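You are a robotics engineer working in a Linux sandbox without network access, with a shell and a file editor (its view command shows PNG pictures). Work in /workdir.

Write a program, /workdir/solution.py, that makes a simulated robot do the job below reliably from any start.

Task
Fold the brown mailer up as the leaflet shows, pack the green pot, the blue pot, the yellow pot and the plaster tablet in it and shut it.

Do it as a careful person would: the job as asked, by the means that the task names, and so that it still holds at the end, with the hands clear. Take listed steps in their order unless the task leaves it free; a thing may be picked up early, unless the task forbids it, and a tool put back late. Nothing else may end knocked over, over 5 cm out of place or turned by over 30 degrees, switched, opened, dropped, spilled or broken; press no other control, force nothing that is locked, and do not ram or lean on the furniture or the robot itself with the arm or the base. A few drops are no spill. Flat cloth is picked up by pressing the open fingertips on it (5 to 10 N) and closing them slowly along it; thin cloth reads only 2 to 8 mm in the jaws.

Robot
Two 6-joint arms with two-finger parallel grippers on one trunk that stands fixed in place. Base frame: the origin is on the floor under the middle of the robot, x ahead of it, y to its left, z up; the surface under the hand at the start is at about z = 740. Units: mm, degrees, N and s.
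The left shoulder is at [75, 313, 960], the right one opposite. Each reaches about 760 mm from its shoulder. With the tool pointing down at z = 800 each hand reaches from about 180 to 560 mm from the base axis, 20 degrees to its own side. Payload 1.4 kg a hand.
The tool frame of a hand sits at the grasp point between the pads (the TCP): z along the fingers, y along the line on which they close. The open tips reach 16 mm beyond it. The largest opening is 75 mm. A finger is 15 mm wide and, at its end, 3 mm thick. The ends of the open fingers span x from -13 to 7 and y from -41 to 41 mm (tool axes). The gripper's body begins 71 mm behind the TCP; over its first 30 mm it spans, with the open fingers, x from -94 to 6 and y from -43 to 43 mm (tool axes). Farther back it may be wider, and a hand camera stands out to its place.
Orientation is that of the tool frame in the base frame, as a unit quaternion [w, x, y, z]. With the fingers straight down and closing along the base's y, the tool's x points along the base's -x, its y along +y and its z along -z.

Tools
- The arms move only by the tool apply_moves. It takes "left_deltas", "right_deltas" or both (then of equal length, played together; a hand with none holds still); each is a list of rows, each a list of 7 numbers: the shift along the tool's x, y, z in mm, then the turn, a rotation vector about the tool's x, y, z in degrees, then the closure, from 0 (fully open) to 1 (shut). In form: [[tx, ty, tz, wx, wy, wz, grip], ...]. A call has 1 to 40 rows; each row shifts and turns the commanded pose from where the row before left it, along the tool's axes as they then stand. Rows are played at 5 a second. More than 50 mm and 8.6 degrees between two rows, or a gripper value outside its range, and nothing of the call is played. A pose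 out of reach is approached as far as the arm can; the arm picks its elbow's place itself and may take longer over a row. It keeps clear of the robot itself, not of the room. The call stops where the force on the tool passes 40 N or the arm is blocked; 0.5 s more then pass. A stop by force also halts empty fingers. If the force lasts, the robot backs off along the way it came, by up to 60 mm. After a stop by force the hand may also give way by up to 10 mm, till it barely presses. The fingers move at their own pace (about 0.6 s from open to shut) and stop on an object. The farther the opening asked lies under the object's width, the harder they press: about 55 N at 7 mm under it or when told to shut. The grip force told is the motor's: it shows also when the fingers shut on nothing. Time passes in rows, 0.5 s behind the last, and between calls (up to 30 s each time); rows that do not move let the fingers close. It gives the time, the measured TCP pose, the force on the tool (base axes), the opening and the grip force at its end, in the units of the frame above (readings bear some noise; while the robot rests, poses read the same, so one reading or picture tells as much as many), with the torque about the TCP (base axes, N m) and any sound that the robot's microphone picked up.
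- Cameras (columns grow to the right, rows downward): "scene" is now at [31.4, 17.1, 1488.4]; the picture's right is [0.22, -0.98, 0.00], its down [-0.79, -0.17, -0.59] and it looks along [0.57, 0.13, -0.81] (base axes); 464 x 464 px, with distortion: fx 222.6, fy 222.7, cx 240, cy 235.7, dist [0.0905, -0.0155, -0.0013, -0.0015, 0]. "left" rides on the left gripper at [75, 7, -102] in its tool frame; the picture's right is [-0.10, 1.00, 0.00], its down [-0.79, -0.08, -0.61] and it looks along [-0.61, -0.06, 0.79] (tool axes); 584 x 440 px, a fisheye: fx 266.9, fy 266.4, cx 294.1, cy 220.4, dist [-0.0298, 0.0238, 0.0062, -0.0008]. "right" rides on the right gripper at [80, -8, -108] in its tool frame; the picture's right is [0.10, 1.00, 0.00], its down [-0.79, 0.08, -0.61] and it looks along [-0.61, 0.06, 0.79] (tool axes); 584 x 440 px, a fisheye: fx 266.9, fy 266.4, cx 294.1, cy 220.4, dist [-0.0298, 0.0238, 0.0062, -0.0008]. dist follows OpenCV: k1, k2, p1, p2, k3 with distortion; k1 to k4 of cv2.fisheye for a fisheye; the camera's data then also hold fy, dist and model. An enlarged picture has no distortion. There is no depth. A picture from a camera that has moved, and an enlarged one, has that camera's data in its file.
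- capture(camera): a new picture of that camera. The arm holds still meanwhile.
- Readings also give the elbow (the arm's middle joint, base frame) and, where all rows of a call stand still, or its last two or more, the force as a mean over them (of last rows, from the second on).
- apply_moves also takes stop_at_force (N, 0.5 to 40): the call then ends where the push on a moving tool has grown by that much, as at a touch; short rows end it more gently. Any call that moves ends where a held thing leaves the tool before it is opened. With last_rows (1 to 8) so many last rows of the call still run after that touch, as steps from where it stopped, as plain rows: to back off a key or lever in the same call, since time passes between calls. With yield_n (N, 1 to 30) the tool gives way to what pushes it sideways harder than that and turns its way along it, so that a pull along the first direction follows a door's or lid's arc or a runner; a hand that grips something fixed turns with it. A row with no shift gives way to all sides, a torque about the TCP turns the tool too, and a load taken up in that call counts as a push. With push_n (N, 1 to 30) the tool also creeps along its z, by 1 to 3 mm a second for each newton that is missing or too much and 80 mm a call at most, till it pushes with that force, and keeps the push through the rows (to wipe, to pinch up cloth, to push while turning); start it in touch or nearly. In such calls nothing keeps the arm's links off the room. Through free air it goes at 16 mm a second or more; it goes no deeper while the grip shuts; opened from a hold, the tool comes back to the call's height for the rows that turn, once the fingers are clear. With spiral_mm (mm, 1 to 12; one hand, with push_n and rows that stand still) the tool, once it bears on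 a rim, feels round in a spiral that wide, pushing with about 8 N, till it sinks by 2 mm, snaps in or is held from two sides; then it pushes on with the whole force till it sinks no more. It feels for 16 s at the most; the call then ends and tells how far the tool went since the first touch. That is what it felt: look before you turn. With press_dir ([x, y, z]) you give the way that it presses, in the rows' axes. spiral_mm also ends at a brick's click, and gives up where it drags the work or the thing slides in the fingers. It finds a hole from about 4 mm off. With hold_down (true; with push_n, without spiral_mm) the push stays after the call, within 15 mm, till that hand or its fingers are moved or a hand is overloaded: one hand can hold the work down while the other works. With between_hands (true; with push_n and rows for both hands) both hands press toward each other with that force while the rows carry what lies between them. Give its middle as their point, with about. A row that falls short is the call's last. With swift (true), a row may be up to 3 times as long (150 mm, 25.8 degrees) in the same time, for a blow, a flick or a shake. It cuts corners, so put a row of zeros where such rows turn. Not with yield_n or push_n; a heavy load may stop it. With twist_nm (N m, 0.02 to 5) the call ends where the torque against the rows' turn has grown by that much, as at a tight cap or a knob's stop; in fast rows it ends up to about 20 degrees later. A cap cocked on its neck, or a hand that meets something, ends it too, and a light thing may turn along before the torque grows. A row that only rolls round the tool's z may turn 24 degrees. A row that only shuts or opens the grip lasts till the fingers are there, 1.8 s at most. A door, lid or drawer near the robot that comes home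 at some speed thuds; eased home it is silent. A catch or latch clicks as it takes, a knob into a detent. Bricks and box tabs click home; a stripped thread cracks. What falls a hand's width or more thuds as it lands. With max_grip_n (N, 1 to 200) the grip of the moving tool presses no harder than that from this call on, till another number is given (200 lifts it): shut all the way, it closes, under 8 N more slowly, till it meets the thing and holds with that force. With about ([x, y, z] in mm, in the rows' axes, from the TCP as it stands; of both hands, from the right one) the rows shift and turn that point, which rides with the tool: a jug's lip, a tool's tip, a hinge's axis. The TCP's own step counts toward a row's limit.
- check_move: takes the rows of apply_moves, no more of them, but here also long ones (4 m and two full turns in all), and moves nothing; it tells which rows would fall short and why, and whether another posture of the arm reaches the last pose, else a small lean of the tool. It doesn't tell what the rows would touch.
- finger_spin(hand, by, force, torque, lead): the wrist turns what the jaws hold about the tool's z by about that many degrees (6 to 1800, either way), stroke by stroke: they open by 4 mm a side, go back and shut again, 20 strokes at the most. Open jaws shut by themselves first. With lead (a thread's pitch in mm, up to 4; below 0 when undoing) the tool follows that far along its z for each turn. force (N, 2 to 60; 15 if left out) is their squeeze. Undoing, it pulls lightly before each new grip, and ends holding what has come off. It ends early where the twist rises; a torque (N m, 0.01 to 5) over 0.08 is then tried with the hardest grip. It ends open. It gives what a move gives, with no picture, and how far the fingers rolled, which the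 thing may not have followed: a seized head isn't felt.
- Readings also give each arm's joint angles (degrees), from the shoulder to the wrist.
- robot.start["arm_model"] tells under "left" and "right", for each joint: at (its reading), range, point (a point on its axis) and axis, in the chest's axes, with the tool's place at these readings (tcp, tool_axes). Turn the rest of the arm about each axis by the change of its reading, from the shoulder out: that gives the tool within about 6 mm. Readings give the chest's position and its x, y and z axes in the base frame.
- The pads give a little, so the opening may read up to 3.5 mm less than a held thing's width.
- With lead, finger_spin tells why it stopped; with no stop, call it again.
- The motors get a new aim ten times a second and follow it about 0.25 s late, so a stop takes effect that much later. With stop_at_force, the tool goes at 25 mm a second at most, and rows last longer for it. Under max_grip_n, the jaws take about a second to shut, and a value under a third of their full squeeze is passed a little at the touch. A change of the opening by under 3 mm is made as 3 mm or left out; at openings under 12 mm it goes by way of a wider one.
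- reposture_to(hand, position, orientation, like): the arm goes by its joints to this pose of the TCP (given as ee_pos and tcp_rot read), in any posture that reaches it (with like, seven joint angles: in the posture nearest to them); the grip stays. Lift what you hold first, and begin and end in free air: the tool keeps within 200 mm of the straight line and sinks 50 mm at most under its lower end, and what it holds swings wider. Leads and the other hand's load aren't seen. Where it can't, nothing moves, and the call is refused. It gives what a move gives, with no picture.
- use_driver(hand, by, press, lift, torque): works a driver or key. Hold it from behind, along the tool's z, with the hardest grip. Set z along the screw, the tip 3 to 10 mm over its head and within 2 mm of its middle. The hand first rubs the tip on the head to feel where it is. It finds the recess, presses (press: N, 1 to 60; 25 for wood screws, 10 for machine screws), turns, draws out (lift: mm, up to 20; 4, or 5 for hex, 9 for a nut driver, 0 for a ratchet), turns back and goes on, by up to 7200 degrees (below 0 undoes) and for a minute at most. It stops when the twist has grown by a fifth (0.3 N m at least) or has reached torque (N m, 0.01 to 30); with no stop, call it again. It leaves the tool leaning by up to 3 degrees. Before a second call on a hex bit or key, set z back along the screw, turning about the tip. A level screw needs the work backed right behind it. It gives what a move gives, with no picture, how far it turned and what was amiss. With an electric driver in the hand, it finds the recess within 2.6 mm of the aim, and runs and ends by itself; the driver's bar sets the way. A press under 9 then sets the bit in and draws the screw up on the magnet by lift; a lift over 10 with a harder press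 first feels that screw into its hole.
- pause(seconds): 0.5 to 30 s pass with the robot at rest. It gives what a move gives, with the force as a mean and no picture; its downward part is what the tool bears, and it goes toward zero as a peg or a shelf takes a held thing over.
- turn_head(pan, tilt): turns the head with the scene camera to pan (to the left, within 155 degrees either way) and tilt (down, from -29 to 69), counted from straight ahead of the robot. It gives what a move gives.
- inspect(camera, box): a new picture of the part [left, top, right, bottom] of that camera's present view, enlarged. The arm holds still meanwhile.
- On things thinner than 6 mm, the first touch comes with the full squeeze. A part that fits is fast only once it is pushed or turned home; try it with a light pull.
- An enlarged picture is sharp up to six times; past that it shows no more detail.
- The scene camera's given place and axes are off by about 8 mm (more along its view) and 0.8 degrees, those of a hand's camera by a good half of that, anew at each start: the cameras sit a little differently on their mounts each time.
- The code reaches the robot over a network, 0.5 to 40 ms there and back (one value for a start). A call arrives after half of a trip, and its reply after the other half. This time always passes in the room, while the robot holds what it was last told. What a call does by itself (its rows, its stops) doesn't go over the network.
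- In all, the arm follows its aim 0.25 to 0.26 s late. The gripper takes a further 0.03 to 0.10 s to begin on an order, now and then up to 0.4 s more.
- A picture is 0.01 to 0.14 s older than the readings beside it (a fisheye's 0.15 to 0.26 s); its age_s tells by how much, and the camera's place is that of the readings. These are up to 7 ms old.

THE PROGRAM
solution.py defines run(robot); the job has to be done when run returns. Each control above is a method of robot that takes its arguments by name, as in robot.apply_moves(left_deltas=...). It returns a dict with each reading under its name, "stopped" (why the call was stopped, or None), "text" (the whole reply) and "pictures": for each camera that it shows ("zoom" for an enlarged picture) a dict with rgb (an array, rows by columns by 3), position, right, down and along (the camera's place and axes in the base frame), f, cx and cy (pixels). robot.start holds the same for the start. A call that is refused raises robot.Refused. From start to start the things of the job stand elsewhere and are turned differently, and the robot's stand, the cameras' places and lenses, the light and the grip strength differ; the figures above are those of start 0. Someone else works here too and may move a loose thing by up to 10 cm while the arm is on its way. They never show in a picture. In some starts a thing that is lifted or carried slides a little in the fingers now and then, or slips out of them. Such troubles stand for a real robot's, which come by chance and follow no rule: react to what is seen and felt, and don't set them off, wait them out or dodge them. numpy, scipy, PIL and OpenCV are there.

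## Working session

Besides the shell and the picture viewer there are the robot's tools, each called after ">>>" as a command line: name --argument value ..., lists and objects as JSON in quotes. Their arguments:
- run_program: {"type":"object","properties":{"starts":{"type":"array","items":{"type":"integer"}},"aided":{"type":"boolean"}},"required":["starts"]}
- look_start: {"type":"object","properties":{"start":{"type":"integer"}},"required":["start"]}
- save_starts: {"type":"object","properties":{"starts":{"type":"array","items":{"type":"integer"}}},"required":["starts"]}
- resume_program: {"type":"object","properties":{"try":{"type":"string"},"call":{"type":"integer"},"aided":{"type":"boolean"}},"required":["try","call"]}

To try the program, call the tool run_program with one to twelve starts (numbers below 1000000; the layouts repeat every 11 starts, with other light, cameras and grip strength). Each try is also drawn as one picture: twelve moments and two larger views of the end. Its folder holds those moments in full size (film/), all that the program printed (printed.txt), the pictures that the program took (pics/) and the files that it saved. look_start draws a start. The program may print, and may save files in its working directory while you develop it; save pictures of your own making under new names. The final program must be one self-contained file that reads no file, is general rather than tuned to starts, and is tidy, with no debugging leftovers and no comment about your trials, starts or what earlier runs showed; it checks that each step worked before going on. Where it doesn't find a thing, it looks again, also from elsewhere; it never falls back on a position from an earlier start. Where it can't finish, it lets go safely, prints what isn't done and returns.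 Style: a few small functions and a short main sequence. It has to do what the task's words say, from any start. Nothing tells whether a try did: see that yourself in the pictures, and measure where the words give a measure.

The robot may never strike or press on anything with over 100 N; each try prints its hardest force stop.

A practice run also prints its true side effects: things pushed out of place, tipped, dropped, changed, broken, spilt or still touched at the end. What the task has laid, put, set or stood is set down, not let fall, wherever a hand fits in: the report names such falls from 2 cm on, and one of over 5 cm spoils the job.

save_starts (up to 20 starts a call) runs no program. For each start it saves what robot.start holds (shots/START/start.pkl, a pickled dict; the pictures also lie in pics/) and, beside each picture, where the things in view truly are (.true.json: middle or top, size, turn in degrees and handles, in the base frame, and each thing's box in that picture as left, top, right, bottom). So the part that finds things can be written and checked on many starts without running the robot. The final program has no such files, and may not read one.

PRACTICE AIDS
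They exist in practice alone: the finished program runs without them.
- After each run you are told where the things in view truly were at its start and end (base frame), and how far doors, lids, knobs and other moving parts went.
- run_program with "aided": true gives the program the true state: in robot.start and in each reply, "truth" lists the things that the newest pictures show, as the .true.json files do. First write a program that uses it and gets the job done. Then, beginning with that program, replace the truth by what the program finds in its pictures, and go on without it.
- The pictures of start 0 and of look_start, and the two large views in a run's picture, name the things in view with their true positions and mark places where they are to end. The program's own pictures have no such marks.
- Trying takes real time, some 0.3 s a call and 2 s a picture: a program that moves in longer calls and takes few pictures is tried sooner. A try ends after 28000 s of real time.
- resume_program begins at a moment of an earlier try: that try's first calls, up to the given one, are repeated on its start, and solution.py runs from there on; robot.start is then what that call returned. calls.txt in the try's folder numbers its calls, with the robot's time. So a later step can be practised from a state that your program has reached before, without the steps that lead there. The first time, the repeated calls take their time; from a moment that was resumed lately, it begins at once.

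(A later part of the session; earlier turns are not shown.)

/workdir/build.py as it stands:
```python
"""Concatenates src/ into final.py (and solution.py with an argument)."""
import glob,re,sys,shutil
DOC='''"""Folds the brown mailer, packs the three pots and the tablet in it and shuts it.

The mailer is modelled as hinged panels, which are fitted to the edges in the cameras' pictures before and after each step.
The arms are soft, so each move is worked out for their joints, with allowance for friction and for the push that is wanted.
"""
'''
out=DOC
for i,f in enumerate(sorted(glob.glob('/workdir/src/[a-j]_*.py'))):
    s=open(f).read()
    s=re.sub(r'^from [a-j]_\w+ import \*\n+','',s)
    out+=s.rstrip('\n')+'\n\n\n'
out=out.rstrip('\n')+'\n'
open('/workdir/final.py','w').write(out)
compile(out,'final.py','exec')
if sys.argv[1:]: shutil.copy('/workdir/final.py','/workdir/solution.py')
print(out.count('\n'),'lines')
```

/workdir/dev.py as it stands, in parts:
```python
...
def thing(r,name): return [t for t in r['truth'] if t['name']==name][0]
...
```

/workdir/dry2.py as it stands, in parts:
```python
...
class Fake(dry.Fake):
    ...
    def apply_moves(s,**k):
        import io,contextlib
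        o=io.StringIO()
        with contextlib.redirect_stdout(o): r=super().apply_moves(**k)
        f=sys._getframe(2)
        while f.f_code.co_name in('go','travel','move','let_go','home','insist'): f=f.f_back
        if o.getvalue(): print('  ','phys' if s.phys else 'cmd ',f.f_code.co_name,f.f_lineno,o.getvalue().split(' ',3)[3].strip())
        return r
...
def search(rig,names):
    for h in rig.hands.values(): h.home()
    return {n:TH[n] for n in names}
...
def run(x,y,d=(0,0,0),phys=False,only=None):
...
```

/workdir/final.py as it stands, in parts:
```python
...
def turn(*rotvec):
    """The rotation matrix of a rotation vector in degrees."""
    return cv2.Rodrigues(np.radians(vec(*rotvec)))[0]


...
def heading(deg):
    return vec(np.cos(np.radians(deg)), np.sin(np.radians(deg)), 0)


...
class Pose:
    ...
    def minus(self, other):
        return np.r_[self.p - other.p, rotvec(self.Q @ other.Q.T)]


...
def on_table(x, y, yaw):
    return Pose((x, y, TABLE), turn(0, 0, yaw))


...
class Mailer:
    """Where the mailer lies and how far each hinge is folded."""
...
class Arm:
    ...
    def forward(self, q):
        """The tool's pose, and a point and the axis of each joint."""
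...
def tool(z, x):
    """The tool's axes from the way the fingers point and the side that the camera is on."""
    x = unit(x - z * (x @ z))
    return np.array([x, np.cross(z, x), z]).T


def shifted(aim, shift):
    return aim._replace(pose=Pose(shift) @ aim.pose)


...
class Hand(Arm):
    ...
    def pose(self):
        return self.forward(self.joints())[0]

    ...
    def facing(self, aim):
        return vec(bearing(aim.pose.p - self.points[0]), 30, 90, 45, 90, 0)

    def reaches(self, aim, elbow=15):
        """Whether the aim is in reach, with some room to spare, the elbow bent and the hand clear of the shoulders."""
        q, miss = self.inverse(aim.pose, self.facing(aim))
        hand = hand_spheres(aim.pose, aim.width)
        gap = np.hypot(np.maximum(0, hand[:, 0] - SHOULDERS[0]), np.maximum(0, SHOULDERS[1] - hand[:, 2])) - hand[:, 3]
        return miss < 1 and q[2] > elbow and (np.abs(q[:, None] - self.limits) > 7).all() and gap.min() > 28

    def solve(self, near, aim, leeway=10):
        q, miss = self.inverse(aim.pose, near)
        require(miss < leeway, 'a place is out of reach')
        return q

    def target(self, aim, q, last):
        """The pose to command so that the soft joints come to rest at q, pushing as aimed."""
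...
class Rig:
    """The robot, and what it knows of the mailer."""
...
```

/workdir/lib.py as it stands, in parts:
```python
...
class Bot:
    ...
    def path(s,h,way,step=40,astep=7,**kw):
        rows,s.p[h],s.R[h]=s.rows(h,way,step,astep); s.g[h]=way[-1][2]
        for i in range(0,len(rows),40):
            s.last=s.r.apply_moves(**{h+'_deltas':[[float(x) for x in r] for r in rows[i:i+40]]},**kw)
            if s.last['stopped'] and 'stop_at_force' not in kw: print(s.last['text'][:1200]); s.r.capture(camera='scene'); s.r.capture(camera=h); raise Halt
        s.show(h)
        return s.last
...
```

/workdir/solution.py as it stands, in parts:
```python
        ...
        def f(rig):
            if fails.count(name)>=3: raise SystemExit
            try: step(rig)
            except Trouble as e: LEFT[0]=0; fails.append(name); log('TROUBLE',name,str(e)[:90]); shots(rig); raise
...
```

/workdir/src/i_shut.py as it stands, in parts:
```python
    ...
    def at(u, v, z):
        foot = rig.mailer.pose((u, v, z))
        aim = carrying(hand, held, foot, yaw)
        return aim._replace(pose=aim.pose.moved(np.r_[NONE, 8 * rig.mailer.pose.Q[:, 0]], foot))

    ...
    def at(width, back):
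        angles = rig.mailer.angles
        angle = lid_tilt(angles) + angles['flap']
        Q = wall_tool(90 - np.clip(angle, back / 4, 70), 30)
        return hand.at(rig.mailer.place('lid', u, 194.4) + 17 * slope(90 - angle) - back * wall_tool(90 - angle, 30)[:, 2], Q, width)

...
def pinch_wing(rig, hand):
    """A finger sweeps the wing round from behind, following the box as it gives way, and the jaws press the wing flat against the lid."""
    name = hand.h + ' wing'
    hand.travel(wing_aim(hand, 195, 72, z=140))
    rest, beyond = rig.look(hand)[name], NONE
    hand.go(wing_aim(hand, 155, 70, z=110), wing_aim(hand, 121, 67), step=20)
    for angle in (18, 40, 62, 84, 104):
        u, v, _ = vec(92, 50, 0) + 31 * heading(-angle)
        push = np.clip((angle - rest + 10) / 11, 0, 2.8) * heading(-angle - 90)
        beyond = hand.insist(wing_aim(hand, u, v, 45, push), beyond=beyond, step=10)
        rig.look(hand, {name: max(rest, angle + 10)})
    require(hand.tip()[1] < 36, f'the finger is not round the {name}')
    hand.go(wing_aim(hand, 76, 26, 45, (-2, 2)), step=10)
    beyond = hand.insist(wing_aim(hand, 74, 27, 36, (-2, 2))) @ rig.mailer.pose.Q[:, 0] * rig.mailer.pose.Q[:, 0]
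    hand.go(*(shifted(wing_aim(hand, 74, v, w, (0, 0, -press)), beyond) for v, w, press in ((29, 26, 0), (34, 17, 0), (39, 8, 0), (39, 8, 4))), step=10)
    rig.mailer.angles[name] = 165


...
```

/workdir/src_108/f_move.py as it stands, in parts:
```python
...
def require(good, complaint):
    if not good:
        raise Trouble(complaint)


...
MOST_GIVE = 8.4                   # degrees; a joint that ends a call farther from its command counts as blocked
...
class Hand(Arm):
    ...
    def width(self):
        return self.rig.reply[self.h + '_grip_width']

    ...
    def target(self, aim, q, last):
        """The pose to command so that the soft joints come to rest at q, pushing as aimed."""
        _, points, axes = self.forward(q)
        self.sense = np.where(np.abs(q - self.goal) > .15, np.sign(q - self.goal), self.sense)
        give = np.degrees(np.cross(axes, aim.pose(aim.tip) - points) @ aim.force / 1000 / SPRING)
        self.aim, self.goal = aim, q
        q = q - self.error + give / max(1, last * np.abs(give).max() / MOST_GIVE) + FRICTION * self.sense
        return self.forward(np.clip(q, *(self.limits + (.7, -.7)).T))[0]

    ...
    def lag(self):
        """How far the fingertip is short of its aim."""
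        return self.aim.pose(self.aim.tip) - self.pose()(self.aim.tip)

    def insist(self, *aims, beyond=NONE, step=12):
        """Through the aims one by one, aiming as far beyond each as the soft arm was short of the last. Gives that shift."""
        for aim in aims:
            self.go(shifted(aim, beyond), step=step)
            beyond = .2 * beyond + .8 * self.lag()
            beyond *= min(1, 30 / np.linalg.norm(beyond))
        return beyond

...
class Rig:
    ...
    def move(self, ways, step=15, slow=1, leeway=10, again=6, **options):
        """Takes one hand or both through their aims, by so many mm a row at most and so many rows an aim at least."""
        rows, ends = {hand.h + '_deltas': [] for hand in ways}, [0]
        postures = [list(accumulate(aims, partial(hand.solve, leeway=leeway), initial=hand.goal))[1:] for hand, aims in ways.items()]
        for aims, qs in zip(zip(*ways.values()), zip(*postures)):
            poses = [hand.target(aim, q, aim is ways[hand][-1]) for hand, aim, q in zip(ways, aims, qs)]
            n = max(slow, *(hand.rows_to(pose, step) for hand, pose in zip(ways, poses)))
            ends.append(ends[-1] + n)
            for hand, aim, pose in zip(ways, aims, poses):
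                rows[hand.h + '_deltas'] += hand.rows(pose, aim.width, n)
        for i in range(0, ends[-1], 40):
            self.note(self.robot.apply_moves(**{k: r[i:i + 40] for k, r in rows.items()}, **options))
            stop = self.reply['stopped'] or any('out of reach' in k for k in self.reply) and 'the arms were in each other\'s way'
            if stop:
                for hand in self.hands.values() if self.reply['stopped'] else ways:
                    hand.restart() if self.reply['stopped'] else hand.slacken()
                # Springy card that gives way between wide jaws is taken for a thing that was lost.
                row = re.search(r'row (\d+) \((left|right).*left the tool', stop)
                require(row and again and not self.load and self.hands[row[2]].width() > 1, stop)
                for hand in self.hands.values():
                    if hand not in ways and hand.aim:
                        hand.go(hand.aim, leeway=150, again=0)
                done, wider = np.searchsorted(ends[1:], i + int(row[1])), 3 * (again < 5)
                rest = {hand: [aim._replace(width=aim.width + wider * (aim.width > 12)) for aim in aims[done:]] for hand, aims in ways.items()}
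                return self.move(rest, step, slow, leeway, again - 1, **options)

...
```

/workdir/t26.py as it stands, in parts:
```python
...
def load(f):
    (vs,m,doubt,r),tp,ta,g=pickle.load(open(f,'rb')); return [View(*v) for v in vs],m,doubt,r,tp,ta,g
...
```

```bash
cd /workdir && cat > t53.py <<'E'
import sys,glob,pickle,re; sys.path.insert(0,'/workdir/src')
from j_main import *
np.set_printoptions(precision=1,suppress=True,linewidth=220)
for d in sorted(glob.glob('runs/110_start*')+glob.glob('runs/106_start9[0-5]')):
    rig=pickle.load(open(d+'/state_clear.pkl','rb'))[0]; right=rig.hands[R]; Ls=open(d+'/log.txt').read().split('\n')
    for i,l in enumerate(Ls):
        if re.search(r'look \w+ ',l): P=list(map(float,re.findall(r'\[(.*?)\]',l)[0].split()))
        if '. lift_front 108' in l:
            off=vec(*map(int,re.findall(r'\[(.*?)\]',l)[1].split())); rig.mailer=Mailer(on_table(*P))
            def press(z, force=0, spin=-55, u=42):
                return right.at((u, 88, z), turn(tilt, 0, 0) @ turn(0, 0, 10) @ turn(0, 25 + tilt * .7, 0) @ tool(-Z, heading(spin)), 0, (0, 0, -force))
            for tilt in range(0, 41, 4):
                if right.reaches(press(3), 44): break
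            a=press(3,22); q=right.solve(right.facing(a),a); right.goal=right.solve(q,press(7))
            _,pts,ax=right.forward(q); give=np.degrees(np.cross(ax,a.pose(a.tip)-pts)@a.force/1000/SPRING)
            c=right.target(a,q,True); m=right.forward(right.solve(q,shifted(a,rig.mailer.pose.Q@off))-right.error)[0]
            print(d[5:],tilt,off,give,round(np.linalg.norm(c.p-m.p)),round(np.linalg.norm(c.minus(m)[3:]),1),'BLOCKED'*('TROUBLE' in Ls[i+1]))
E
python3 t53.py; grep -h "blocked" runs/*/log.txt | grep TROUBLE | cut -c1-90 | tail -20
```

```text
106_start90 0 [ 3. -1. -3.] [ 0.   7.4  3.9  2.1  7.9 -2. ] 101 14.6 
106_start91 0 [ 0. -2. -3.] [ 0.   7.9  4.1  2.4  7.9 -2. ] 119 16.5 
106_start92 12 [ 1. -5. -4.] [ 0.   8.8  4.9  9.1  6.9 -1.7] 138 21.1 
106_start93 4 [ 1. -2. -4.] [ 0.   8.   4.2  3.5  7.8 -1.9] 124 17.9 
106_start94 0 [ 3.  1. -1.] [ 0.   7.2  3.7  1.   8.  -2. ] 101 14.2 
106_start95 0 [ 1. -1. -2.] [ 0.   7.6  4.   2.2  7.9 -2. ] 107 15.1 
110_start110 0 [ 2.  0. -2.] [ 0.   7.6  3.9  1.7  8.  -2. ] 112 15.5 
110_start111 0 [ 2. -1. -3.] [ 0.   8.   4.1  2.2  8.  -2. ] 118 16.5 
110_start112 0 [ 2. -1. -3.] [ 0.   7.4  3.9  2.2  7.9 -2. ] 102 14.7 
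110_start113 4 [ 0. -3. -3.] [ 0.   8.1  4.3  3.9  7.7 -1.9] 126 18.0 
110_start114 12 [-4.  1.  6.] [ 0.   8.7  4.9  9.   6.9 -1.7] 150 21.2 BLOCKED
110_start114 12 [-2. -1.  5.] [ 0.   8.8  4.9  8.   7.4 -1.7] 156 22.0 BLOCKED
110_start114 12 [-5. -4.  6.] [ 0.   8.8  4.9  8.   7.4 -1.7] 157 21.9 BLOCKED
110_start115 0 [ 2. -1. -3.] [ 0.   7.9  4.   1.3  8.  -2. ] 117 15.9 
110_start116 0 [3. 0. 0.] [ 0.   7.3  3.7  0.9  8.  -2. ] 103 14.1 
110_start117 0 [ 2. -1. -3.] [ 0.   7.6  3.9  2.   8.  -2. ] 105 14.8 
110_start118 0 [ 3. -2. -1.] [ 0.   7.4  4.   3.4  7.8 -2. ] 111 17.3 
110_start119 0 [ 5.  1. -2.] [ 0.   7.7  3.9  1.7  8.  -2. ] 109 15.5 
110_start120 0 [1. 0. 0.] [ 0.   7.2  3.8  1.7  8.  -2. ] 106 15.1 
182@289 TROUBLE walls stopped in row 9 (left hand): the arm was blocked (hand on something
116@186 TROUBLE walls stopped in row 9 (left hand): the arm was blocked (hand on something
89@160 TROUBLE walls stopped in row 9 (left hand): the arm was blocked (hand on something 
165@252 TROUBLE walls stopped in row 8 (left hand): the arm was blocked (hand on something
193@303 TROUBLE walls stopped in row 8 (left hand): the arm was blocked (hand on something
221@354 TROUBLE walls stopped in row 8 (left hand): the arm was blocked (hand on something
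152@206 TROUBLE walls stopped in row 13 (left hand): the arm was blocked (hand on somethin
179@253 TROUBLE walls stopped in row 13 (left hand): the arm was blocked (hand on somethin
207@302 TROUBLE walls stopped in row 8 (left hand): the arm was blocked (hand on something
75@129 TROUBLE walls stopped in row 12 (right hand): the arm was blocked (hand on somethin
87@153 TROUBLE walls stopped in row 12 (right hand): the arm was blocked (hand on somethin
97@171 TROUBLE walls stopped in row 12 (right hand): the arm was blocked (hand on somethin
107@172 TROUBLE walls stopped in row 4 (right hand): the arm was blocked (hand on somethin
135@212 TROUBLE walls stopped in row 11 (right hand): the arm was blocked (hand on somethi
156@256 TROUBLE walls stopped in row 4 (right hand): the arm was blocked (hand on somethin
79@130 TROUBLE walls stopped in row 11 (right hand): the arm was blocked (hand on somethin
107@168 TROUBLE walls stopped in row 11 (right hand): the arm was blocked (hand on somethi
121@193 TROUBLE walls stopped in row 11 (right hand): the arm was blocked (hand on somethi
```

```bash
cd /workdir && python3 - <<'E'
s=open('src/i_shut.py').read()
s=s.replace("""    for angle in (18, 40, 62, 84, 104):
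        u, v, _ = vec(92, 50, 0) + 31 * heading(-angle)
""","""    for angle, radius in ((18, 31), (40, 30), (62, 25), (84, 29), (104, 31)):
        u, v, _ = vec(92, 50, 0) + radius * heading(-angle)
""")
open('src/i_shut.py','w').write(s)
s=open('src/f_move.py').read()
s=s.replace("""        self.aim, self.goal = aim, q
        q = q - self.error + give / max(1, last * np.abs(give).max() / MOST_GIVE) + FRICTION * self.sense
""","""        excess = max(1, last * np.abs(give).max() / MOST_GIVE)
        self.aim, self.goal = aim._replace(force=aim.force / excess), q
        q = q - self.error + give / excess + FRICTION * self.sense
""")
s=s.replace('''    def insist(self''','''    def may_go_on(self, stop):
        """A hard press is taken for a blocked arm, and has to be eased; springy card that gives way in wide jaws, for a lost thing."""
        if 'blocked' in stop and self.aim and self.aim.force.any() and np.linalg.norm(self.lag()) < 15:
            self.aim = self.aim._replace(force=.88 * self.aim.force)
            return True
        return 'left the tool' in stop and not self.rig.load and self.width() > 1

    def insist(self''')
s=s.replace("""                # Springy card that gives way between wide jaws is taken for a thing that was lost.
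                row = re.search(r'row (\\d+) \\((left|right).*left the tool', stop)
                require(row and again and not self.load and self.hands[row[2]].width() > 1, stop)
""","""                row = re.search(r'row (\\d+) \\((left|right)', stop)
                require(row and again and self.hands[row[2]].may_go_on(stop), stop)
""")
s=s.replace("""                rest = {hand: [aim._replace(width=aim.width + wider * (aim.width > 12)) for aim in aims[done:]] for hand, aims in ways.items()}
""","""                rest = {hand: [aim._replace(width=aim.width + wider * (aim.width > 12)) for aim in (*aims[done:-1], hand.aim)]
                        for hand, aims in ways.items()}
""")
open('src/f_move.py','w').write(s)
E
diff <(cat src_108/f_move.py) src/f_move.py; grep -n "\.aim\.force\|\.aim\._replace\|aim is \|aim == " src/*.py | cut -c1-170; grep -n "rig.move(" src/*.py | cut -c1-220
```

```text
105,106c105,107
<         self.aim, self.goal = aim, q
<         q = q - self.error + give / max(1, last * np.abs(give).max() / MOST_GIVE) + FRICTION * self.sense
---
>         excess = max(1, last * np.abs(give).max() / MOST_GIVE)
>         self.aim, self.goal = aim._replace(force=aim.force / excess), q
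>         q = q - self.error + give / excess + FRICTION * self.sense
125a127,133
>     def may_go_on(self, stop):
>         """A hard press is taken for a blocked arm, and has to be eased; springy card that gives way in wide jaws, for a lost thing."""
>         if 'blocked' in stop and self.aim and self.aim.force.any() and np.linalg.norm(self.lag()) < 15:
>             self.aim = self.aim._replace(force=.88 * self.aim.force)
>             return True
>         return 'left the tool' in stop and not self.rig.load and self.width() > 1
> 
211,213c219,220
<                 # Springy card that gives way between wide jaws is taken for a thing that was lost.
<                 row = re.search(r'row (\d+) \((left|right).*left the tool', stop)
<                 require(row and again and not self.load and self.hands[row[2]].width() > 1, stop)
---
>                 row = re.search(r'row (\d+) \((left|right)', stop)
>                 require(row and again and self.hands[row[2]].may_go_on(stop), stop)
218c225,226
<                 rest = {hand: [aim._replace(width=aim.width + wider * (aim.width > 12)) for aim in aims[done:]] for hand, aims in ways.items()}
---
>                 rest = {hand: [aim._replace(width=aim.width + wider * (aim.width > 12)) for aim in (*aims[done:-1], hand.aim)]
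>                         for hand, aims in ways.items()}
src/f_move.py:89:        """Whether the aim is in reach, with some room to spare, the elbow bent and the hand clear of the shoulders."""
src/f_move.py:129:        if 'blocked' in stop and self.aim and self.aim.force.any() and np.linalg.norm(self.lag()) < 15:
src/f_move.py:130:            self.aim = self.aim._replace(force=.88 * self.aim.force)
src/f_move.py:208:            poses = [hand.target(aim, q, aim is ways[hand][-1]) for hand, aim, q in zip(ways, aims, qs)]
src/g_lay.py:124:    hand.go(hand.aim._replace(width=0), max_grip_n=30)
src/f_move.py:121:        self.rig.move({self: aims}, step, **options)
src/g_lay.py:272:    rig.move(aims(*[(first, 16, z) for z in (35, 22, 14, 9, 5, 1, -3)]), 25)
src/g_lay.py:274:        rig.move({hand: skimming(hand, aim) for hand, (aim,) in aims((place, -5, 0)).items()}, 12)
src/g_lay.py:278:        rig.move({hand: skimming(hand, shifted(aim, behind)) for (hand, (aim,)), behind in zip(aims((place, -5, 0)).items(), drag())}, 12)
src/g_lay.py:279:    rig.move({hand: [shifted(hand.aim, z * Z - hand.lag()) for z in (5, 14, 55)] for hand in hands}, 25)
src/h_fold.py:228:    rig.move({hand: [at(43, 36, 6), at(40, 28, 8), at(37, 20, 12), at(36, 14, 12)],
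```

```bash
cd /workdir && cat > t54.py <<'E'
import dry2,sys
from dry2 import *
am=dry2.Fake.apply_moves; N=[0]
def am1(s,**k):
    r=dict(dry.Fake.apply_moves(s,**k)); f=sys._getframe(1)
    names=[]
    while f: names.append((f.f_code.co_name,f.f_lineno)); f=f.f_back
    if ('lift_front',108) in names and N[0]<2:
        N[0]+=1; r['stopped']=f"stopped in row {len(k['right_deltas'])} (right hand): the arm was blocked (hand on something outside); the commanded"
    if ('lift_front',108) in names: print('press',len(k['right_deltas']),dry2.RIG.hands[R].aim.force)
    return r
dry2.Fake.apply_moves=am1
lk=Rig.look; M=[0]
def lk1(rig,hand=None,expect=None,doubt=None):
    a=lk(rig,hand,expect,doubt)
    if expect=={'lid':69} and not M[0]: M[0]=1; a['lid']=48; print('stall')
    return a
Rig.look=lk1
run(490,40,(0,0,0),True)
E
python3 t54.py 2>&1 | tail; python3 dry2.py 400 25 0 0 0 2>&1 | tail -4; python3 build.py x && cp solution.py sol_111.py && rm -rf src_111 && cp -r src src_111 && python3 -c "import solution" && awk 'length>150' solution.py | wc -l
```

```text
  File "/workdir/src/f_move.py", line 121, in go
    self.rig.move({self: aims}, step, **options)
    ~~~~~~~~~~~~~^^^^^^^^^^^^^^^^^^^^^^^^^^^^^^^
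  File "/workdir/src/f_move.py", line 214, in move
    self.note(self.robot.apply_moves(**{k: r[i:i + 40] for k, r in rows.items()}, **options))
              ~~~~~~~~~~~~~~~~~~~~~~^^^^^^^^^^^^^^^^^^^^^^^^^^^^^^^^^^^^^^^^^^^^^^^^^^^^^^^^
  File "/workdir/t54.py", line 9, in am1
    N[0]+=1; r['stopped']=f"stopped in row {len(k['right_deltas'])} (right hand): the arm was blocked (hand on something outside); the commanded"
                                                ~^^^^^^^^^^^^^^^^
KeyError: 'right_deltas'
cmd 400.0 25.0 [0.0, 0.0, 0.0] calls 220 time 477
phys 400.0 25.0 [0.0, 0.0, 0.0] calls 220 time 447
1874 lines
6
```

```bash
cd /workdir && sed -i "s/if ('lift_front',108) in names/if 'right_deltas' in k and ('lift_front',108) in names/" t54.py && python3 t54.py 2>&1 | tail -8 | cut -c1-200; awk 'length>150 {print length": "$0}' solution.py | cut -c1-80
```

```text
press 6 [  0.   0. -22.]
press 1 [  0.    0.  -19.4]
press 1 [  0.   0. -17.]
stall
phys 490 40 (0, 0, 0) calls 237 time 462
154:     return [on_table(400 + far, np.clip(y, 0, 25) + 15 + far / 5, FLAT), *(
159:     hand.go(at(angle, 62, 36, shift=vec(8, 0, 25)), at(angle, 52, 36, shift
151:                   for a, r, w, push in ((15, 51, 64, 6), (20, 50, 58, 6), (
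151:     way = [at(between(start, askew @ Pose((0, -25, 0)), t), pitch + (85 - p
158:     hand.go(*(side_aim(hand, u, z, 5, w) for u, z, w in ((81, 70, 36), (81,
152:     hand.go(*(shifted(wing_aim(hand, 74, v, w, (0, 0, -press)), beyond) for
```

```bash
cd /workdir && cmp solution.py sol_111.py && echo same && wc solution.py && python3 -c "import ast;ast.parse(open('solution.py').read())" && ls runs | tail -5
```

```text
same
 1874 12017 89858 solution.py
110_start116
110_start117
110_start118
110_start119
110_start120
```

>>> run_program --starts '[121,122,123,124,125,126,127,128,129,130,131]'

```text
start 121: the program ran to its end; ended at 737 s after 462 calls; force stops 0; side effects: none; picture: runs/111_start121/film.png
truly, at the start (base frame, mm): brown mailer middle [416.0, 61.0, 741.0], turned -94.0 degrees; green pot middle [593.0, 257.0, 754.0], turned 108.0 degrees; brown mailer inside top [420.0, 60.0, 743.0], turned -94.0 degrees; blue pot middle [528.0, 335.0, 754.0], turned 101.0 degrees; yellow pot middle [586.0, -125.0, 754.0], turned 15.0 degrees; plaster tablet middle [559.0, -211.0, 750.0], turned -95.0 degrees; middle yellow weir middle [500.0, -440.0, 779.0], turned -90.0 degrees; trap lid middle [388.0, -595.0, 753.0], turned -90.0 degrees; tall blue weir middle [500.0, -400.0, 784.0], turned -90.0 degrees; low green weir middle [500.0, -360.0, 774.0], turned -90.0 degrees; trap tank middle [570.0, -609.0, 792.0], turned -90.0 degrees; brown mailer left inner wall middle [428.0, 246.0, 741.0], turned to 0.0 degrees (shut 90.0, open 0.0); strainer basket middle [560.0, -790.0, 778.0], turned -90.0 degrees; brown mailer left wall top middle [426.0, 218.0, 741.0], turned to 0.0 degrees (shut 90.0, open 0.0); brown mailer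 right inner wall middle [404.0, -125.0, 741.0], turned to 0.0 degrees (shut 90.0, open 0.0); plate middle [680.0, 690.0, 831.0], turned 90.0 degrees
truly, at the end (base frame, mm): brown mailer middle [403.0, 36.0, 741.0], turned -92.0 degrees; green pot middle [405.0, -25.0, 757.0], turned 25.0 degrees; brown mailer inside top [407.0, 36.0, 743.0], turned -92.0 degrees; blue pot middle [406.0, 14.0, 757.0], turned 11.0 degrees; yellow pot middle [402.0, 51.0, 757.0], turned 78.0 degrees; plaster tablet middle [407.0, 87.0, 753.0], turned -4.0 degrees; tall blue weir middle [500.0, -400.0, 784.0], turned -90.0 degrees; middle yellow weir middle [500.0, -440.0, 779.0], turned -90.0 degrees; low green weir middle [500.0, -360.0, 774.0], turned -90.0 degrees; trap lid middle [388.0, -595.0, 753.0], turned -90.0 degrees; brown mailer left wall top middle [406.0, 136.0, 793.0], turned to 79.7 degrees (shut 90.0, open 0.0); brown mailer left front ear middle [377.0, 137.0, 766.0], turned to 89.4 degrees (shut 90.0, open 0.0); brown mailer left outer wall middle [406.0, 140.0, 767.0], turned to 89.5 degrees (shut 90.0, open 0.0); brown mailer left inner wall middle [406.0, 133.0, 769.0], turned to 99.4 degrees (shut 90.0, open 0.0); brown mailer left lid wing middle [406.0, 125.0, 772.0], turned to 101.2 degrees (shut 90.0, open 0.0); trap tank middle [570.0, -609.0, 792.0], turned -90.0 degrees
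truly, parts that move: brown mailer left inner wall turns from 90 (shut) to 0 (open) degrees: 0 at the start, 0 to 111.2 on the way, 99.4 at the end; brown mailer left wall top turns from 90 (shut) to 0 (open) degrees: 0 at the start, 0 to 98.1 on the way, 79.7 at the end; brown mailer right inner wall turns from 90 (shut) to 0 (open) degrees: 0 at the start, 0 to 109.4 on the way, 98.1 at the end; brown mailer left front ear turns from 90 (shut) to 0 (open) degrees: -0 at the start, -0 to 172 on the way, 89.4 at the end; brown mailer left outer wall turns from 90 (shut) to 0 (open) degrees: -0 at the start, -1.9 to 90.8 on the way, 89.5 at the end; brown mailer left back ear turns from 90 (shut) to 0 (open) degrees: 0 at the start, -5.7 to 172 on the way, 89.4 at the end; brown mailer left lid wing turns from 90 (shut) to 0 (open) degrees: 0 at the start, -0.2 to 169.7 on the way, 101.2 at the end; brown mailer back wall turns from 90 (shut) to 0 (open) degrees: -0 at the start, -0 to 140.2 on the way, 91.5 at the end
The mailer is folded, packed and shut.

start 122: the program ran to its end; ended at 853 s after 527 calls; force stops 0; side effects: none; picture: runs/111_start122/film.png
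truly, at the start (base frame, mm): brown mailer middle [437.0, 119.0, 741.0], turned -81.0 degrees; green pot middle [667.0, 391.0, 754.0], turned 88.0 degrees; brown mailer inside top [441.0, 119.0, 743.0], turned -81.0 degrees; blue pot middle [406.0, 400.0, 754.0], turned 85.0 degrees; yellow pot middle [614.0, -113.0, 754.0], turned -114.0 degrees; plaster tablet middle [485.0, -141.0, 750.0], turned -28.0 degrees; trap lid middle [438.0, -545.0, 753.0], turned -90.0 degrees; brown mailer left front ear middle [345.0, 226.0, 741.0], turned to -0.0 degrees (shut 90.0, open 0.0); brown mailer left wall top middle [411.0, 274.0, 741.0], turned to 0.0 degrees (shut 90.0, open 0.0); brown mailer left outer wall middle [416.0, 246.0, 741.0], turned to -0.0 degrees (shut 90.0, open 0.0); middle yellow weir middle [550.0, -390.0, 779.0], turned -90.0 degrees; brown mailer left inner wall middle [407.0, 302.0, 741.0], turned to 0.0 degrees (shut 90.0, open 0.0); tall blue weir middle [550.0, -350.0, 784.0], turned -90.0 degrees; brown mailer front wall middle [363.0, 107.0, 741.0], turned to 0.0 degrees (shut 90.0, open 0.0); low green weir middle [550.0, -310.0, 774.0], turned -90.0 degrees; brown mailer left back ear middle [489.0, 250.0, 741.0], turned to 0.0 degrees (shut 90.0, open 0.0)
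truly, at the end (base frame, mm): brown mailer middle [411.0, 48.0, 741.0], turned -95.0 degrees; green pot middle [410.0, -11.0, 757.0], turned -14.0 degrees; brown mailer inside top [415.0, 48.0, 743.0], turned -95.0 degrees; blue pot middle [410.0, 26.0, 757.0], turned -25.0 degrees; yellow pot middle [414.0, 62.0, 757.0], turned -49.0 degrees; plaster tablet middle [418.0, 98.0, 753.0], turned -4.0 degrees; trap lid middle [438.0, -545.0, 753.0], turned -90.0 degrees; middle yellow weir middle [550.0, -390.0, 779.0], turned -90.0 degrees; tall blue weir middle [550.0, -350.0, 784.0], turned -90.0 degrees; low green weir middle [550.0, -310.0, 774.0], turned -90.0 degrees; brown mailer left wall top middle [420.0, 148.0, 793.0], turned to 80.1 degrees (shut 90.0, open 0.0); brown mailer left front ear middle [392.0, 151.0, 766.0], turned to 89.4 degrees (shut 90.0, open 0.0); brown mailer left outer wall middle [421.0, 151.0, 767.0], turned to 89.5 degrees (shut 90.0, open 0.0); brown mailer left inner wall middle [420.0, 144.0, 769.0], turned to 99.0 degrees (shut 90.0, open 0.0); brown mailer left lid wing middle [420.0, 136.0, 772.0], turned to 100.8 degrees (shut 90.0, open 0.0); brown mailer right wall top middle [402.0, -52.0, 793.0], turned to 82.0 degrees (shut 90.0, open 0.0)
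truly, parts that move: brown mailer left front ear turns from 90 (shut) to 0 (open) degrees: -0 at the start, -0 to 172 on the way, 89.4 at the end; brown mailer left wall top turns from 90 (shut) to 0 (open) degrees: 0 at the start, 0 to 98.3 on the way, 80.1 at the end; brown mailer left outer wall turns from 90 (shut) to 0 (open) degrees: -0 at the start, -2 to 90.8 on the way, 89.5 at the end; brown mailer left inner wall turns from 90 (shut) to 0 (open) degrees: 0 at the start, -0.1 to 101.2 on the way, 99 at the end; brown mailer front wall turns from 90 (shut) to 0 (open) degrees: 0 at the start, 0 to 90.4 on the way, 89 at the end; brown mailer left back ear turns from 90 (shut) to 0 (open) degrees: 0 at the start, -5.5 to 171.7 on the way, 89.4 at the end; brown mailer back wall turns from 90 (shut) to 0 (open) degrees: -0 at the start, -0 to 140.1 on the way, 91.5 at the end; brown mailer lid turns from 90 (shut) to 0 (open) degrees: -0 at the start, -0.7 to 91.3 on the way, 91.3 at the end
shutting the lid: stopped in row 1 (left hand): the held thing left the tool; the commanded pose is now the measured one
The mailer is folded, packed and shut.

start 123: the program ran to its end; ended at 711 s after 436 calls; force stops 0; side effects: none; picture: runs/111_start123/film.png
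truly, at the start (base frame, mm): brown mailer middle [436.0, 67.0, 741.0], turned -69.0 degrees; green pot middle [342.0, 322.0, 754.0], turned -88.0 degrees; brown mailer inside top [439.0, 69.0, 743.0], turned -69.0 degrees; blue pot middle [583.0, 288.0, 754.0], turned -149.0 degrees; yellow pot middle [532.0, -232.0, 754.0], turned 127.0 degrees; plaster tablet middle [340.0, -190.0, 750.0], turned 94.0 degrees; brown mailer left front ear middle [324.0, 154.0, 741.0], turned to -0.0 degrees (shut 90.0, open 0.0); brown mailer left outer wall middle [389.0, 187.0, 741.0], turned to -0.0 degrees (shut 90.0, open 0.0); brown mailer left wall top middle [379.0, 214.0, 741.0], turned to 0.0 degrees (shut 90.0, open 0.0); brown mailer left inner wall middle [369.0, 241.0, 741.0], turned to 0.0 degrees (shut 90.0, open 0.0); brown mailer front wall middle [366.0, 40.0, 741.0], turned to 0.0 degrees (shut 90.0, open 0.0); brown mailer right front ear middle [411.0, -72.0, 741.0], turned to -0.0 degrees (shut 90.0, open 0.0); brown mailer left back ear middle [460.0, 206.0, 741.0], turned to 0.0 degrees (shut 90.0, open 0.0); brown mailer back wall middle [505.0, 94.0, 741.0], turned to -0.0 degrees (shut 90.0, open 0.0); brown mailer right outer wall middle [482.0, -53.0, 741.0], turned to -0.0 degrees (shut 90.0, open 0.0); brown mailer right wall top middle [492.0, -80.0, 741.0], turned to 0.0 degrees (shut 90.0, open 0.0)
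truly, at the end (base frame, mm): brown mailer middle [398.0, 42.0, 741.0], turned -90.0 degrees; green pot middle [403.0, -21.0, 757.0], turned 177.0 degrees; brown mailer inside top [402.0, 42.0, 743.0], turned -90.0 degrees; blue pot middle [398.0, 15.0, 757.0], turned 127.0 degrees; yellow pot middle [397.0, 52.0, 757.0], turned -157.0 degrees; plaster tablet middle [401.0, 87.0, 753.0], turned 177.0 degrees; tall blue weir middle [500.0, -400.0, 784.0], turned -90.0 degrees; middle yellow weir middle [500.0, -440.0, 779.0], turned -90.0 degrees; low green weir middle [500.0, -360.0, 774.0], turned -90.0 degrees; trap lid middle [388.0, -595.0, 753.0], turned -90.0 degrees; brown mailer left wall top middle [399.0, 142.0, 793.0], turned to 83.3 degrees (shut 90.0, open 0.0); brown mailer left outer wall middle [399.0, 146.0, 767.0], turned to 89.5 degrees (shut 90.0, open 0.0); brown mailer left inner wall middle [399.0, 138.0, 769.0], turned to 95.8 degrees (shut 90.0, open 0.0); brown mailer left lid wing middle [399.0, 130.0, 772.0], turned to 101.8 degrees (shut 90.0, open 0.0); brown mailer right wall top middle [398.0, -58.0, 793.0], turned to 81.3 degrees (shut 90.0, open 0.0); trap tank middle [570.0, -608.0, 792.0], turned -90.0 degrees
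truly, parts that move: brown mailer left front ear turns from 90 (shut) to 0 (open) degrees: -0 at the start, -0 to 172 on the way, 89.4 at the end; brown mailer left outer wall turns from 90 (shut) to 0 (open) degrees: -0 at the start, -2 to 90.8 on the way, 89.5 at the end; brown mailer left wall top turns from 90 (shut) to 0 (open) degrees: 0 at the start, 0 to 98.3 on the way, 83.3 at the end; brown mailer left inner wall turns from 90 (shut) to 0 (open) degrees: 0 at the start, 0 to 104.2 on the way, 95.8 at the end; brown mailer front wall turns from 90 (shut) to 0 (open) degrees: 0 at the start, 0 to 90.5 on the way, 89 at the end; brown mailer right front ear turns from 90 (shut) to 0 (open) degrees: -0 at the start, -0.6 to 172 on the way, 89.4 at the end; brown mailer left back ear turns from 90 (shut) to 0 (open) degrees: 0 at the start, -5.7 to 171.1 on the way, 89.4 at the end; brown mailer back wall turns from 90 (shut) to 0 (open) degrees: -0 at the start, -0 to 140.1 on the way, 91.5 at the end
The mailer is folded, packed and shut.

start 124: the program ran to its end; ended at 918 s after 619 calls; force stops 0; side effects: none; picture: runs/111_start124/film.png
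truly, at the start (base frame, mm): brown mailer middle [546.0, 142.0, 741.0], turned 94.0 degrees; green pot middle [653.0, 343.0, 754.0], turned 71.0 degrees; brown mailer inside top [542.0, 141.0, 743.0], turned 94.0 degrees; blue pot middle [538.0, 375.0, 754.0], turned 69.0 degrees; yellow pot middle [485.0, -148.0, 754.0], turned -66.0 degrees; plaster tablet middle [590.0, -258.0, 750.0], turned 106.0 degrees; trap lid middle [438.0, -595.0, 753.0], turned -90.0 degrees; tall blue weir middle [550.0, -400.0, 784.0], turned -90.0 degrees; middle yellow weir middle [550.0, -440.0, 779.0], turned -90.0 degrees; low green weir middle [550.0, -360.0, 774.0], turned -90.0 degrees; brown mailer right lid wing middle [391.0, 241.0, 741.0], turned to 0.0 degrees (shut 90.0, open 0.0); brown mailer right inner wall middle [533.0, 327.0, 741.0], turned to 0.0 degrees (shut 90.0, open 0.0); trap tank middle [620.0, -609.0, 792.0], turned -90.0 degrees; brown mailer right back ear middle [465.0, 257.0, 741.0], turned to 0.0 degrees (shut 90.0, open 0.0); brown mailer right wall top middle [535.0, 299.0, 741.0], turned to 0.0 degrees (shut 90.0, open 0.0); brown mailer right outer wall middle [537.0, 270.0, 741.0], turned to -0.0 degrees (shut 90.0, open 0.0)
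truly, at the end (base frame, mm): brown mailer middle [403.0, 34.0, 741.0], turned -94.0 degrees; green pot middle [406.0, -25.0, 757.0], turned -27.0 degrees; brown mailer inside top [407.0, 34.0, 743.0], turned -94.0 degrees; blue pot middle [408.0, 12.0, 757.0], turned -31.0 degrees; yellow pot middle [412.0, 49.0, 757.0], turned 1.0 degrees; plaster tablet middle [409.0, 84.0, 753.0], turned 175.0 degrees; tall blue weir middle [550.0, -400.0, 784.0], turned -90.0 degrees; middle yellow weir middle [550.0, -440.0, 779.0], turned -90.0 degrees; low green weir middle [550.0, -360.0, 774.0], turned -90.0 degrees; trap lid middle [438.0, -595.0, 753.0], turned -90.0 degrees; brown mailer left wall top middle [410.0, 134.0, 793.0], turned to 88.9 degrees (shut 90.0, open 0.0); brown mailer left front ear middle [382.0, 136.0, 766.0], turned to 89.4 degrees (shut 90.0, open 0.0); brown mailer left outer wall middle [410.0, 137.0, 767.0], turned to 89.4 degrees (shut 90.0, open 0.0); brown mailer left inner wall middle [410.0, 130.0, 768.0], turned to 90.3 degrees (shut 90.0, open 0.0); brown mailer left lid wing middle [410.0, 122.0, 772.0], turned to 101.8 degrees (shut 90.0, open 0.0); brown mailer right wall top middle [396.0, -66.0, 793.0], turned to 81.0 degrees (shut 90.0, open 0.0)
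truly, parts that move: brown mailer right lid wing turns from 90 (shut) to 0 (open) degrees: 0 at the start, -0.3 to 169.9 on the way, 98.2 at the end; brown mailer right inner wall turns from 90 (shut) to 0 (open) degrees: 0 at the start, 0 to 107.4 on the way, 98.1 at the end; brown mailer right back ear turns from 90 (shut) to 0 (open) degrees: 0 at the start, 0 to 172 on the way, 89.4 at the end; brown mailer right wall top turns from 90 (shut) to 0 (open) degrees: 0 at the start, 0 to 98.5 on the way, 81 at the end; brown mailer right outer wall turns from 90 (shut) to 0 (open) degrees: -0 at the start, -0 to 93.1 on the way, 89.5 at the end; brown mailer tuck flap turns from 90 (shut) to 0 (open) degrees: -0 at the start, -0.7 to 128.4 on the way, 88.2 at the end; brown mailer back wall turns from 90 (shut) to 0 (open) degrees: -0 at the start, -0 to 140.4 on the way, 91.5 at the end; brown mailer lid turns from 90 (shut) to 0 (open) degrees: -0 at the start, -2.5 to 91.3 on the way, 91.3 at the end
The mailer is folded, packed and shut.

start 125: the program ran to its end; ended at 726 s after 456 calls; force stops 0; side effects: none; picture: runs/111_start125/film.png
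truly, at the start (base frame, mm): brown mailer middle [490.0, 81.0, 741.0], turned -116.0 degrees; green pot middle [663.0, 235.0, 754.0], turned -34.0 degrees; brown mailer inside top [494.0, 79.0, 743.0], turned -116.0 degrees; blue pot middle [499.0, 378.0, 754.0], turned 138.0 degrees; yellow pot middle [496.0, -136.0, 754.0], turned -46.0 degrees; plaster tablet middle [512.0, -251.0, 750.0], turned 88.0 degrees; brown mailer right inner wall middle [407.0, -85.0, 741.0], turned to 0.0 degrees (shut 90.0, open 0.0); brown mailer right wall top middle [420.0, -60.0, 741.0], turned to 0.0 degrees (shut 90.0, open 0.0); brown mailer right front ear middle [371.0, 5.0, 741.0], turned to -0.0 degrees (shut 90.0, open 0.0); brown mailer right outer wall middle [433.0, -34.0, 741.0], turned to -0.0 degrees (shut 90.0, open 0.0); brown mailer front wall middle [424.0, 114.0, 741.0], turned to 0.0 degrees (shut 90.0, open 0.0); brown mailer left front ear middle [479.0, 222.0, 741.0], turned to -0.0 degrees (shut 90.0, open 0.0); brown mailer right back ear middle [502.0, -60.0, 741.0], turned to 0.0 degrees (shut 90.0, open 0.0); brown mailer left outer wall middle [548.0, 196.0, 741.0], turned to -0.0 degrees (shut 90.0, open 0.0); brown mailer left wall top middle [560.0, 222.0, 741.0], turned to 0.0 degrees (shut 90.0, open 0.0); brown mailer left inner wall middle [573.0, 247.0, 741.0], turned to 0.0 degrees (shut 90.0, open 0.0)
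truly, at the end (base frame, mm): brown mailer middle [416.0, 45.0, 741.0], turned -89.0 degrees; green pot middle [417.0, -13.0, 757.0], turned -102.0 degrees; brown mailer inside top [420.0, 46.0, 743.0], turned -89.0 degrees; blue pot middle [422.0, 23.0, 757.0], turned 41.0 degrees; yellow pot middle [416.0, 58.0, 757.0], turned 20.0 degrees; plaster tablet middle [418.0, 94.0, 753.0], turned -179.0 degrees; trap lid middle [488.0, -545.0, 753.0], turned -90.0 degrees; brown mailer left wall top middle [415.0, 146.0, 793.0], turned to 81.9 degrees (shut 90.0, open 0.0); brown mailer left front ear middle [386.0, 145.0, 766.0], turned to 89.4 degrees (shut 90.0, open 0.0); brown mailer left outer wall middle [414.0, 149.0, 767.0], turned to 89.5 degrees (shut 90.0, open 0.0); brown mailer left inner wall middle [415.0, 142.0, 769.0], turned to 97.2 degrees (shut 90.0, open 0.0); brown mailer left lid wing middle [415.0, 134.0, 772.0], turned to 100.8 degrees (shut 90.0, open 0.0); middle yellow weir middle [600.0, -390.0, 779.0], turned -90.0 degrees; tall blue weir middle [600.0, -350.0, 784.0], turned -90.0 degrees; low green weir middle [600.0, -310.0, 774.0], turned -90.0 degrees; brown mailer right wall top middle [418.0, -55.0, 793.0], turned to 81.3 degrees (shut 90.0, open 0.0)
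truly, parts that move: brown mailer right inner wall turns from 90 (shut) to 0 (open) degrees: 0 at the start, 0 to 100.1 on the way, 97.8 at the end; brown mailer right wall top turns from 90 (shut) to 0 (open) degrees: 0 at the start, 0 to 97.9 on the way, 81.3 at the end; brown mailer right front ear turns from 90 (shut) to 0 (open) degrees: -0 at the start, -0.7 to 172 on the way, 89.4 at the end; brown mailer right outer wall turns from 90 (shut) to 0 (open) degrees: -0 at the start, -0 to 90.8 on the way, 89.5 at the end; brown mailer front wall turns from 90 (shut) to 0 (open) degrees: 0 at the start, 0 to 90 on the way, 89 at the end; brown mailer left front ear turns from 90 (shut) to 0 (open) degrees: -0 at the start, -0 to 172 on the way, 89.4 at the end; brown mailer right back ear turns from 90 (shut) to 0 (open) degrees: 0 at the start, 0 to 172 on the way, 89.4 at the end; brown mailer left outer wall turns from 90 (shut) to 0 (open) degrees: -0 at the start, -1.7 to 90.8 on the way, 89.5 at the end
The mailer is folded, packed and shut.

start 126: the program ran to its end; ended at 693 s after 438 calls; force stops 0; side effects: none; picture: runs/111_start126/film.png
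truly, at the start (base frame, mm): brown mailer middle [441.0, -25.0, 741.0], turned -90.0 degrees; green pot middle [515.0, 218.0, 754.0], turned 84.0 degrees; brown mailer inside top [445.0, -25.0, 743.0], turned -90.0 degrees; blue pot middle [615.0, 246.0, 754.0], turned -45.0 degrees; yellow pot middle [630.0, -264.0, 754.0], turned -81.0 degrees; plaster tablet middle [435.0, -302.0, 750.0], turned -66.0 degrees; trap lid middle [438.0, -645.0, 753.0], turned -90.0 degrees; middle yellow weir middle [550.0, -490.0, 779.0], turned -90.0 degrees; tall blue weir middle [550.0, -450.0, 784.0], turned -90.0 degrees; low green weir middle [550.0, -410.0, 774.0], turned -90.0 degrees; trap tank middle [620.0, -659.0, 792.0], turned -90.0 degrees; brown mailer right inner wall middle [440.0, -211.0, 741.0], turned to 0.0 degrees (shut 90.0, open 0.0); brown mailer left inner wall middle [441.0, 160.0, 741.0], turned to 0.0 degrees (shut 90.0, open 0.0); brown mailer right wall top middle [440.0, -183.0, 741.0], turned to 0.0 degrees (shut 90.0, open 0.0); brown mailer left wall top middle [441.0, 132.0, 741.0], turned to 0.0 degrees (shut 90.0, open 0.0); brown mailer left front ear middle [368.0, 96.0, 741.0], turned to -0.0 degrees (shut 90.0, open 0.0)
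truly, at the end (base frame, mm): brown mailer middle [398.0, -15.0, 741.0], turned -88.0 degrees; green pot middle [406.0, -77.0, 757.0], turned 7.0 degrees; brown mailer inside top [402.0, -15.0, 743.0], turned -88.0 degrees; blue pot middle [402.0, -41.0, 757.0], turned -125.0 degrees; yellow pot middle [394.0, -5.0, 757.0], turned 4.0 degrees; plaster tablet middle [398.0, 33.0, 753.0], turned -1.0 degrees; low green weir middle [550.0, -410.0, 774.0], turned -90.0 degrees; tall blue weir middle [550.0, -450.0, 784.0], turned -90.0 degrees; middle yellow weir middle [550.0, -490.0, 779.0], turned -90.0 degrees; brown mailer right wall top middle [401.0, -115.0, 793.0], turned to 81.8 degrees (shut 90.0, open 0.0); brown mailer right front ear middle [372.0, -116.0, 766.0], turned to 89.4 degrees (shut 90.0, open 0.0); brown mailer right outer wall middle [401.0, -118.0, 767.0], turned to 89.5 degrees (shut 90.0, open 0.0); brown mailer right inner wall middle [400.0, -111.0, 769.0], turned to 97.3 degrees (shut 90.0, open 0.0); brown mailer right lid wing middle [401.0, -105.0, 772.0], turned to 97.0 degrees (shut 90.0, open 0.0); trap lid middle [438.0, -645.0, 753.0], turned -90.0 degrees; brown mailer left wall top middle [395.0, 85.0, 793.0], turned to 79.3 degrees (shut 90.0, open 0.0)
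truly, parts that move: brown mailer right inner wall turns from 90 (shut) to 0 (open) degrees: 0 at the start, 0 to 106.3 on the way, 97.3 at the end; brown mailer left inner wall turns from 90 (shut) to 0 (open) degrees: 0 at the start, 0 to 109.1 on the way, 99.7 at the end; brown mailer right wall top turns from 90 (shut) to 0 (open) degrees: 0 at the start, 0 to 97.9 on the way, 81.8 at the end; brown mailer left wall top turns from 90 (shut) to 0 (open) degrees: 0 at the start, 0 to 98.1 on the way, 79.3 at the end; brown mailer left front ear turns from 90 (shut) to 0 (open) degrees: -0 at the start, -0 to 172 on the way, 89.4 at the end; brown mailer left outer wall turns from 90 (shut) to 0 (open) degrees: -0 at the start, -1.6 to 90.8 on the way, 89.5 at the end; brown mailer right front ear turns from 90 (shut) to 0 (open) degrees: -0 at the start, -0.6 to 172 on the way, 89.4 at the end; brown mailer right outer wall turns from 90 (shut) to 0 (open) degrees: -0 at the start, -0 to 90.8 on the way, 89.5 at the end
The mailer is folded, packed and shut.

start 127: the program ran to its end; ended at 704 s after 442 calls; force stops 0; side effects: none; picture: runs/111_start127/film.png
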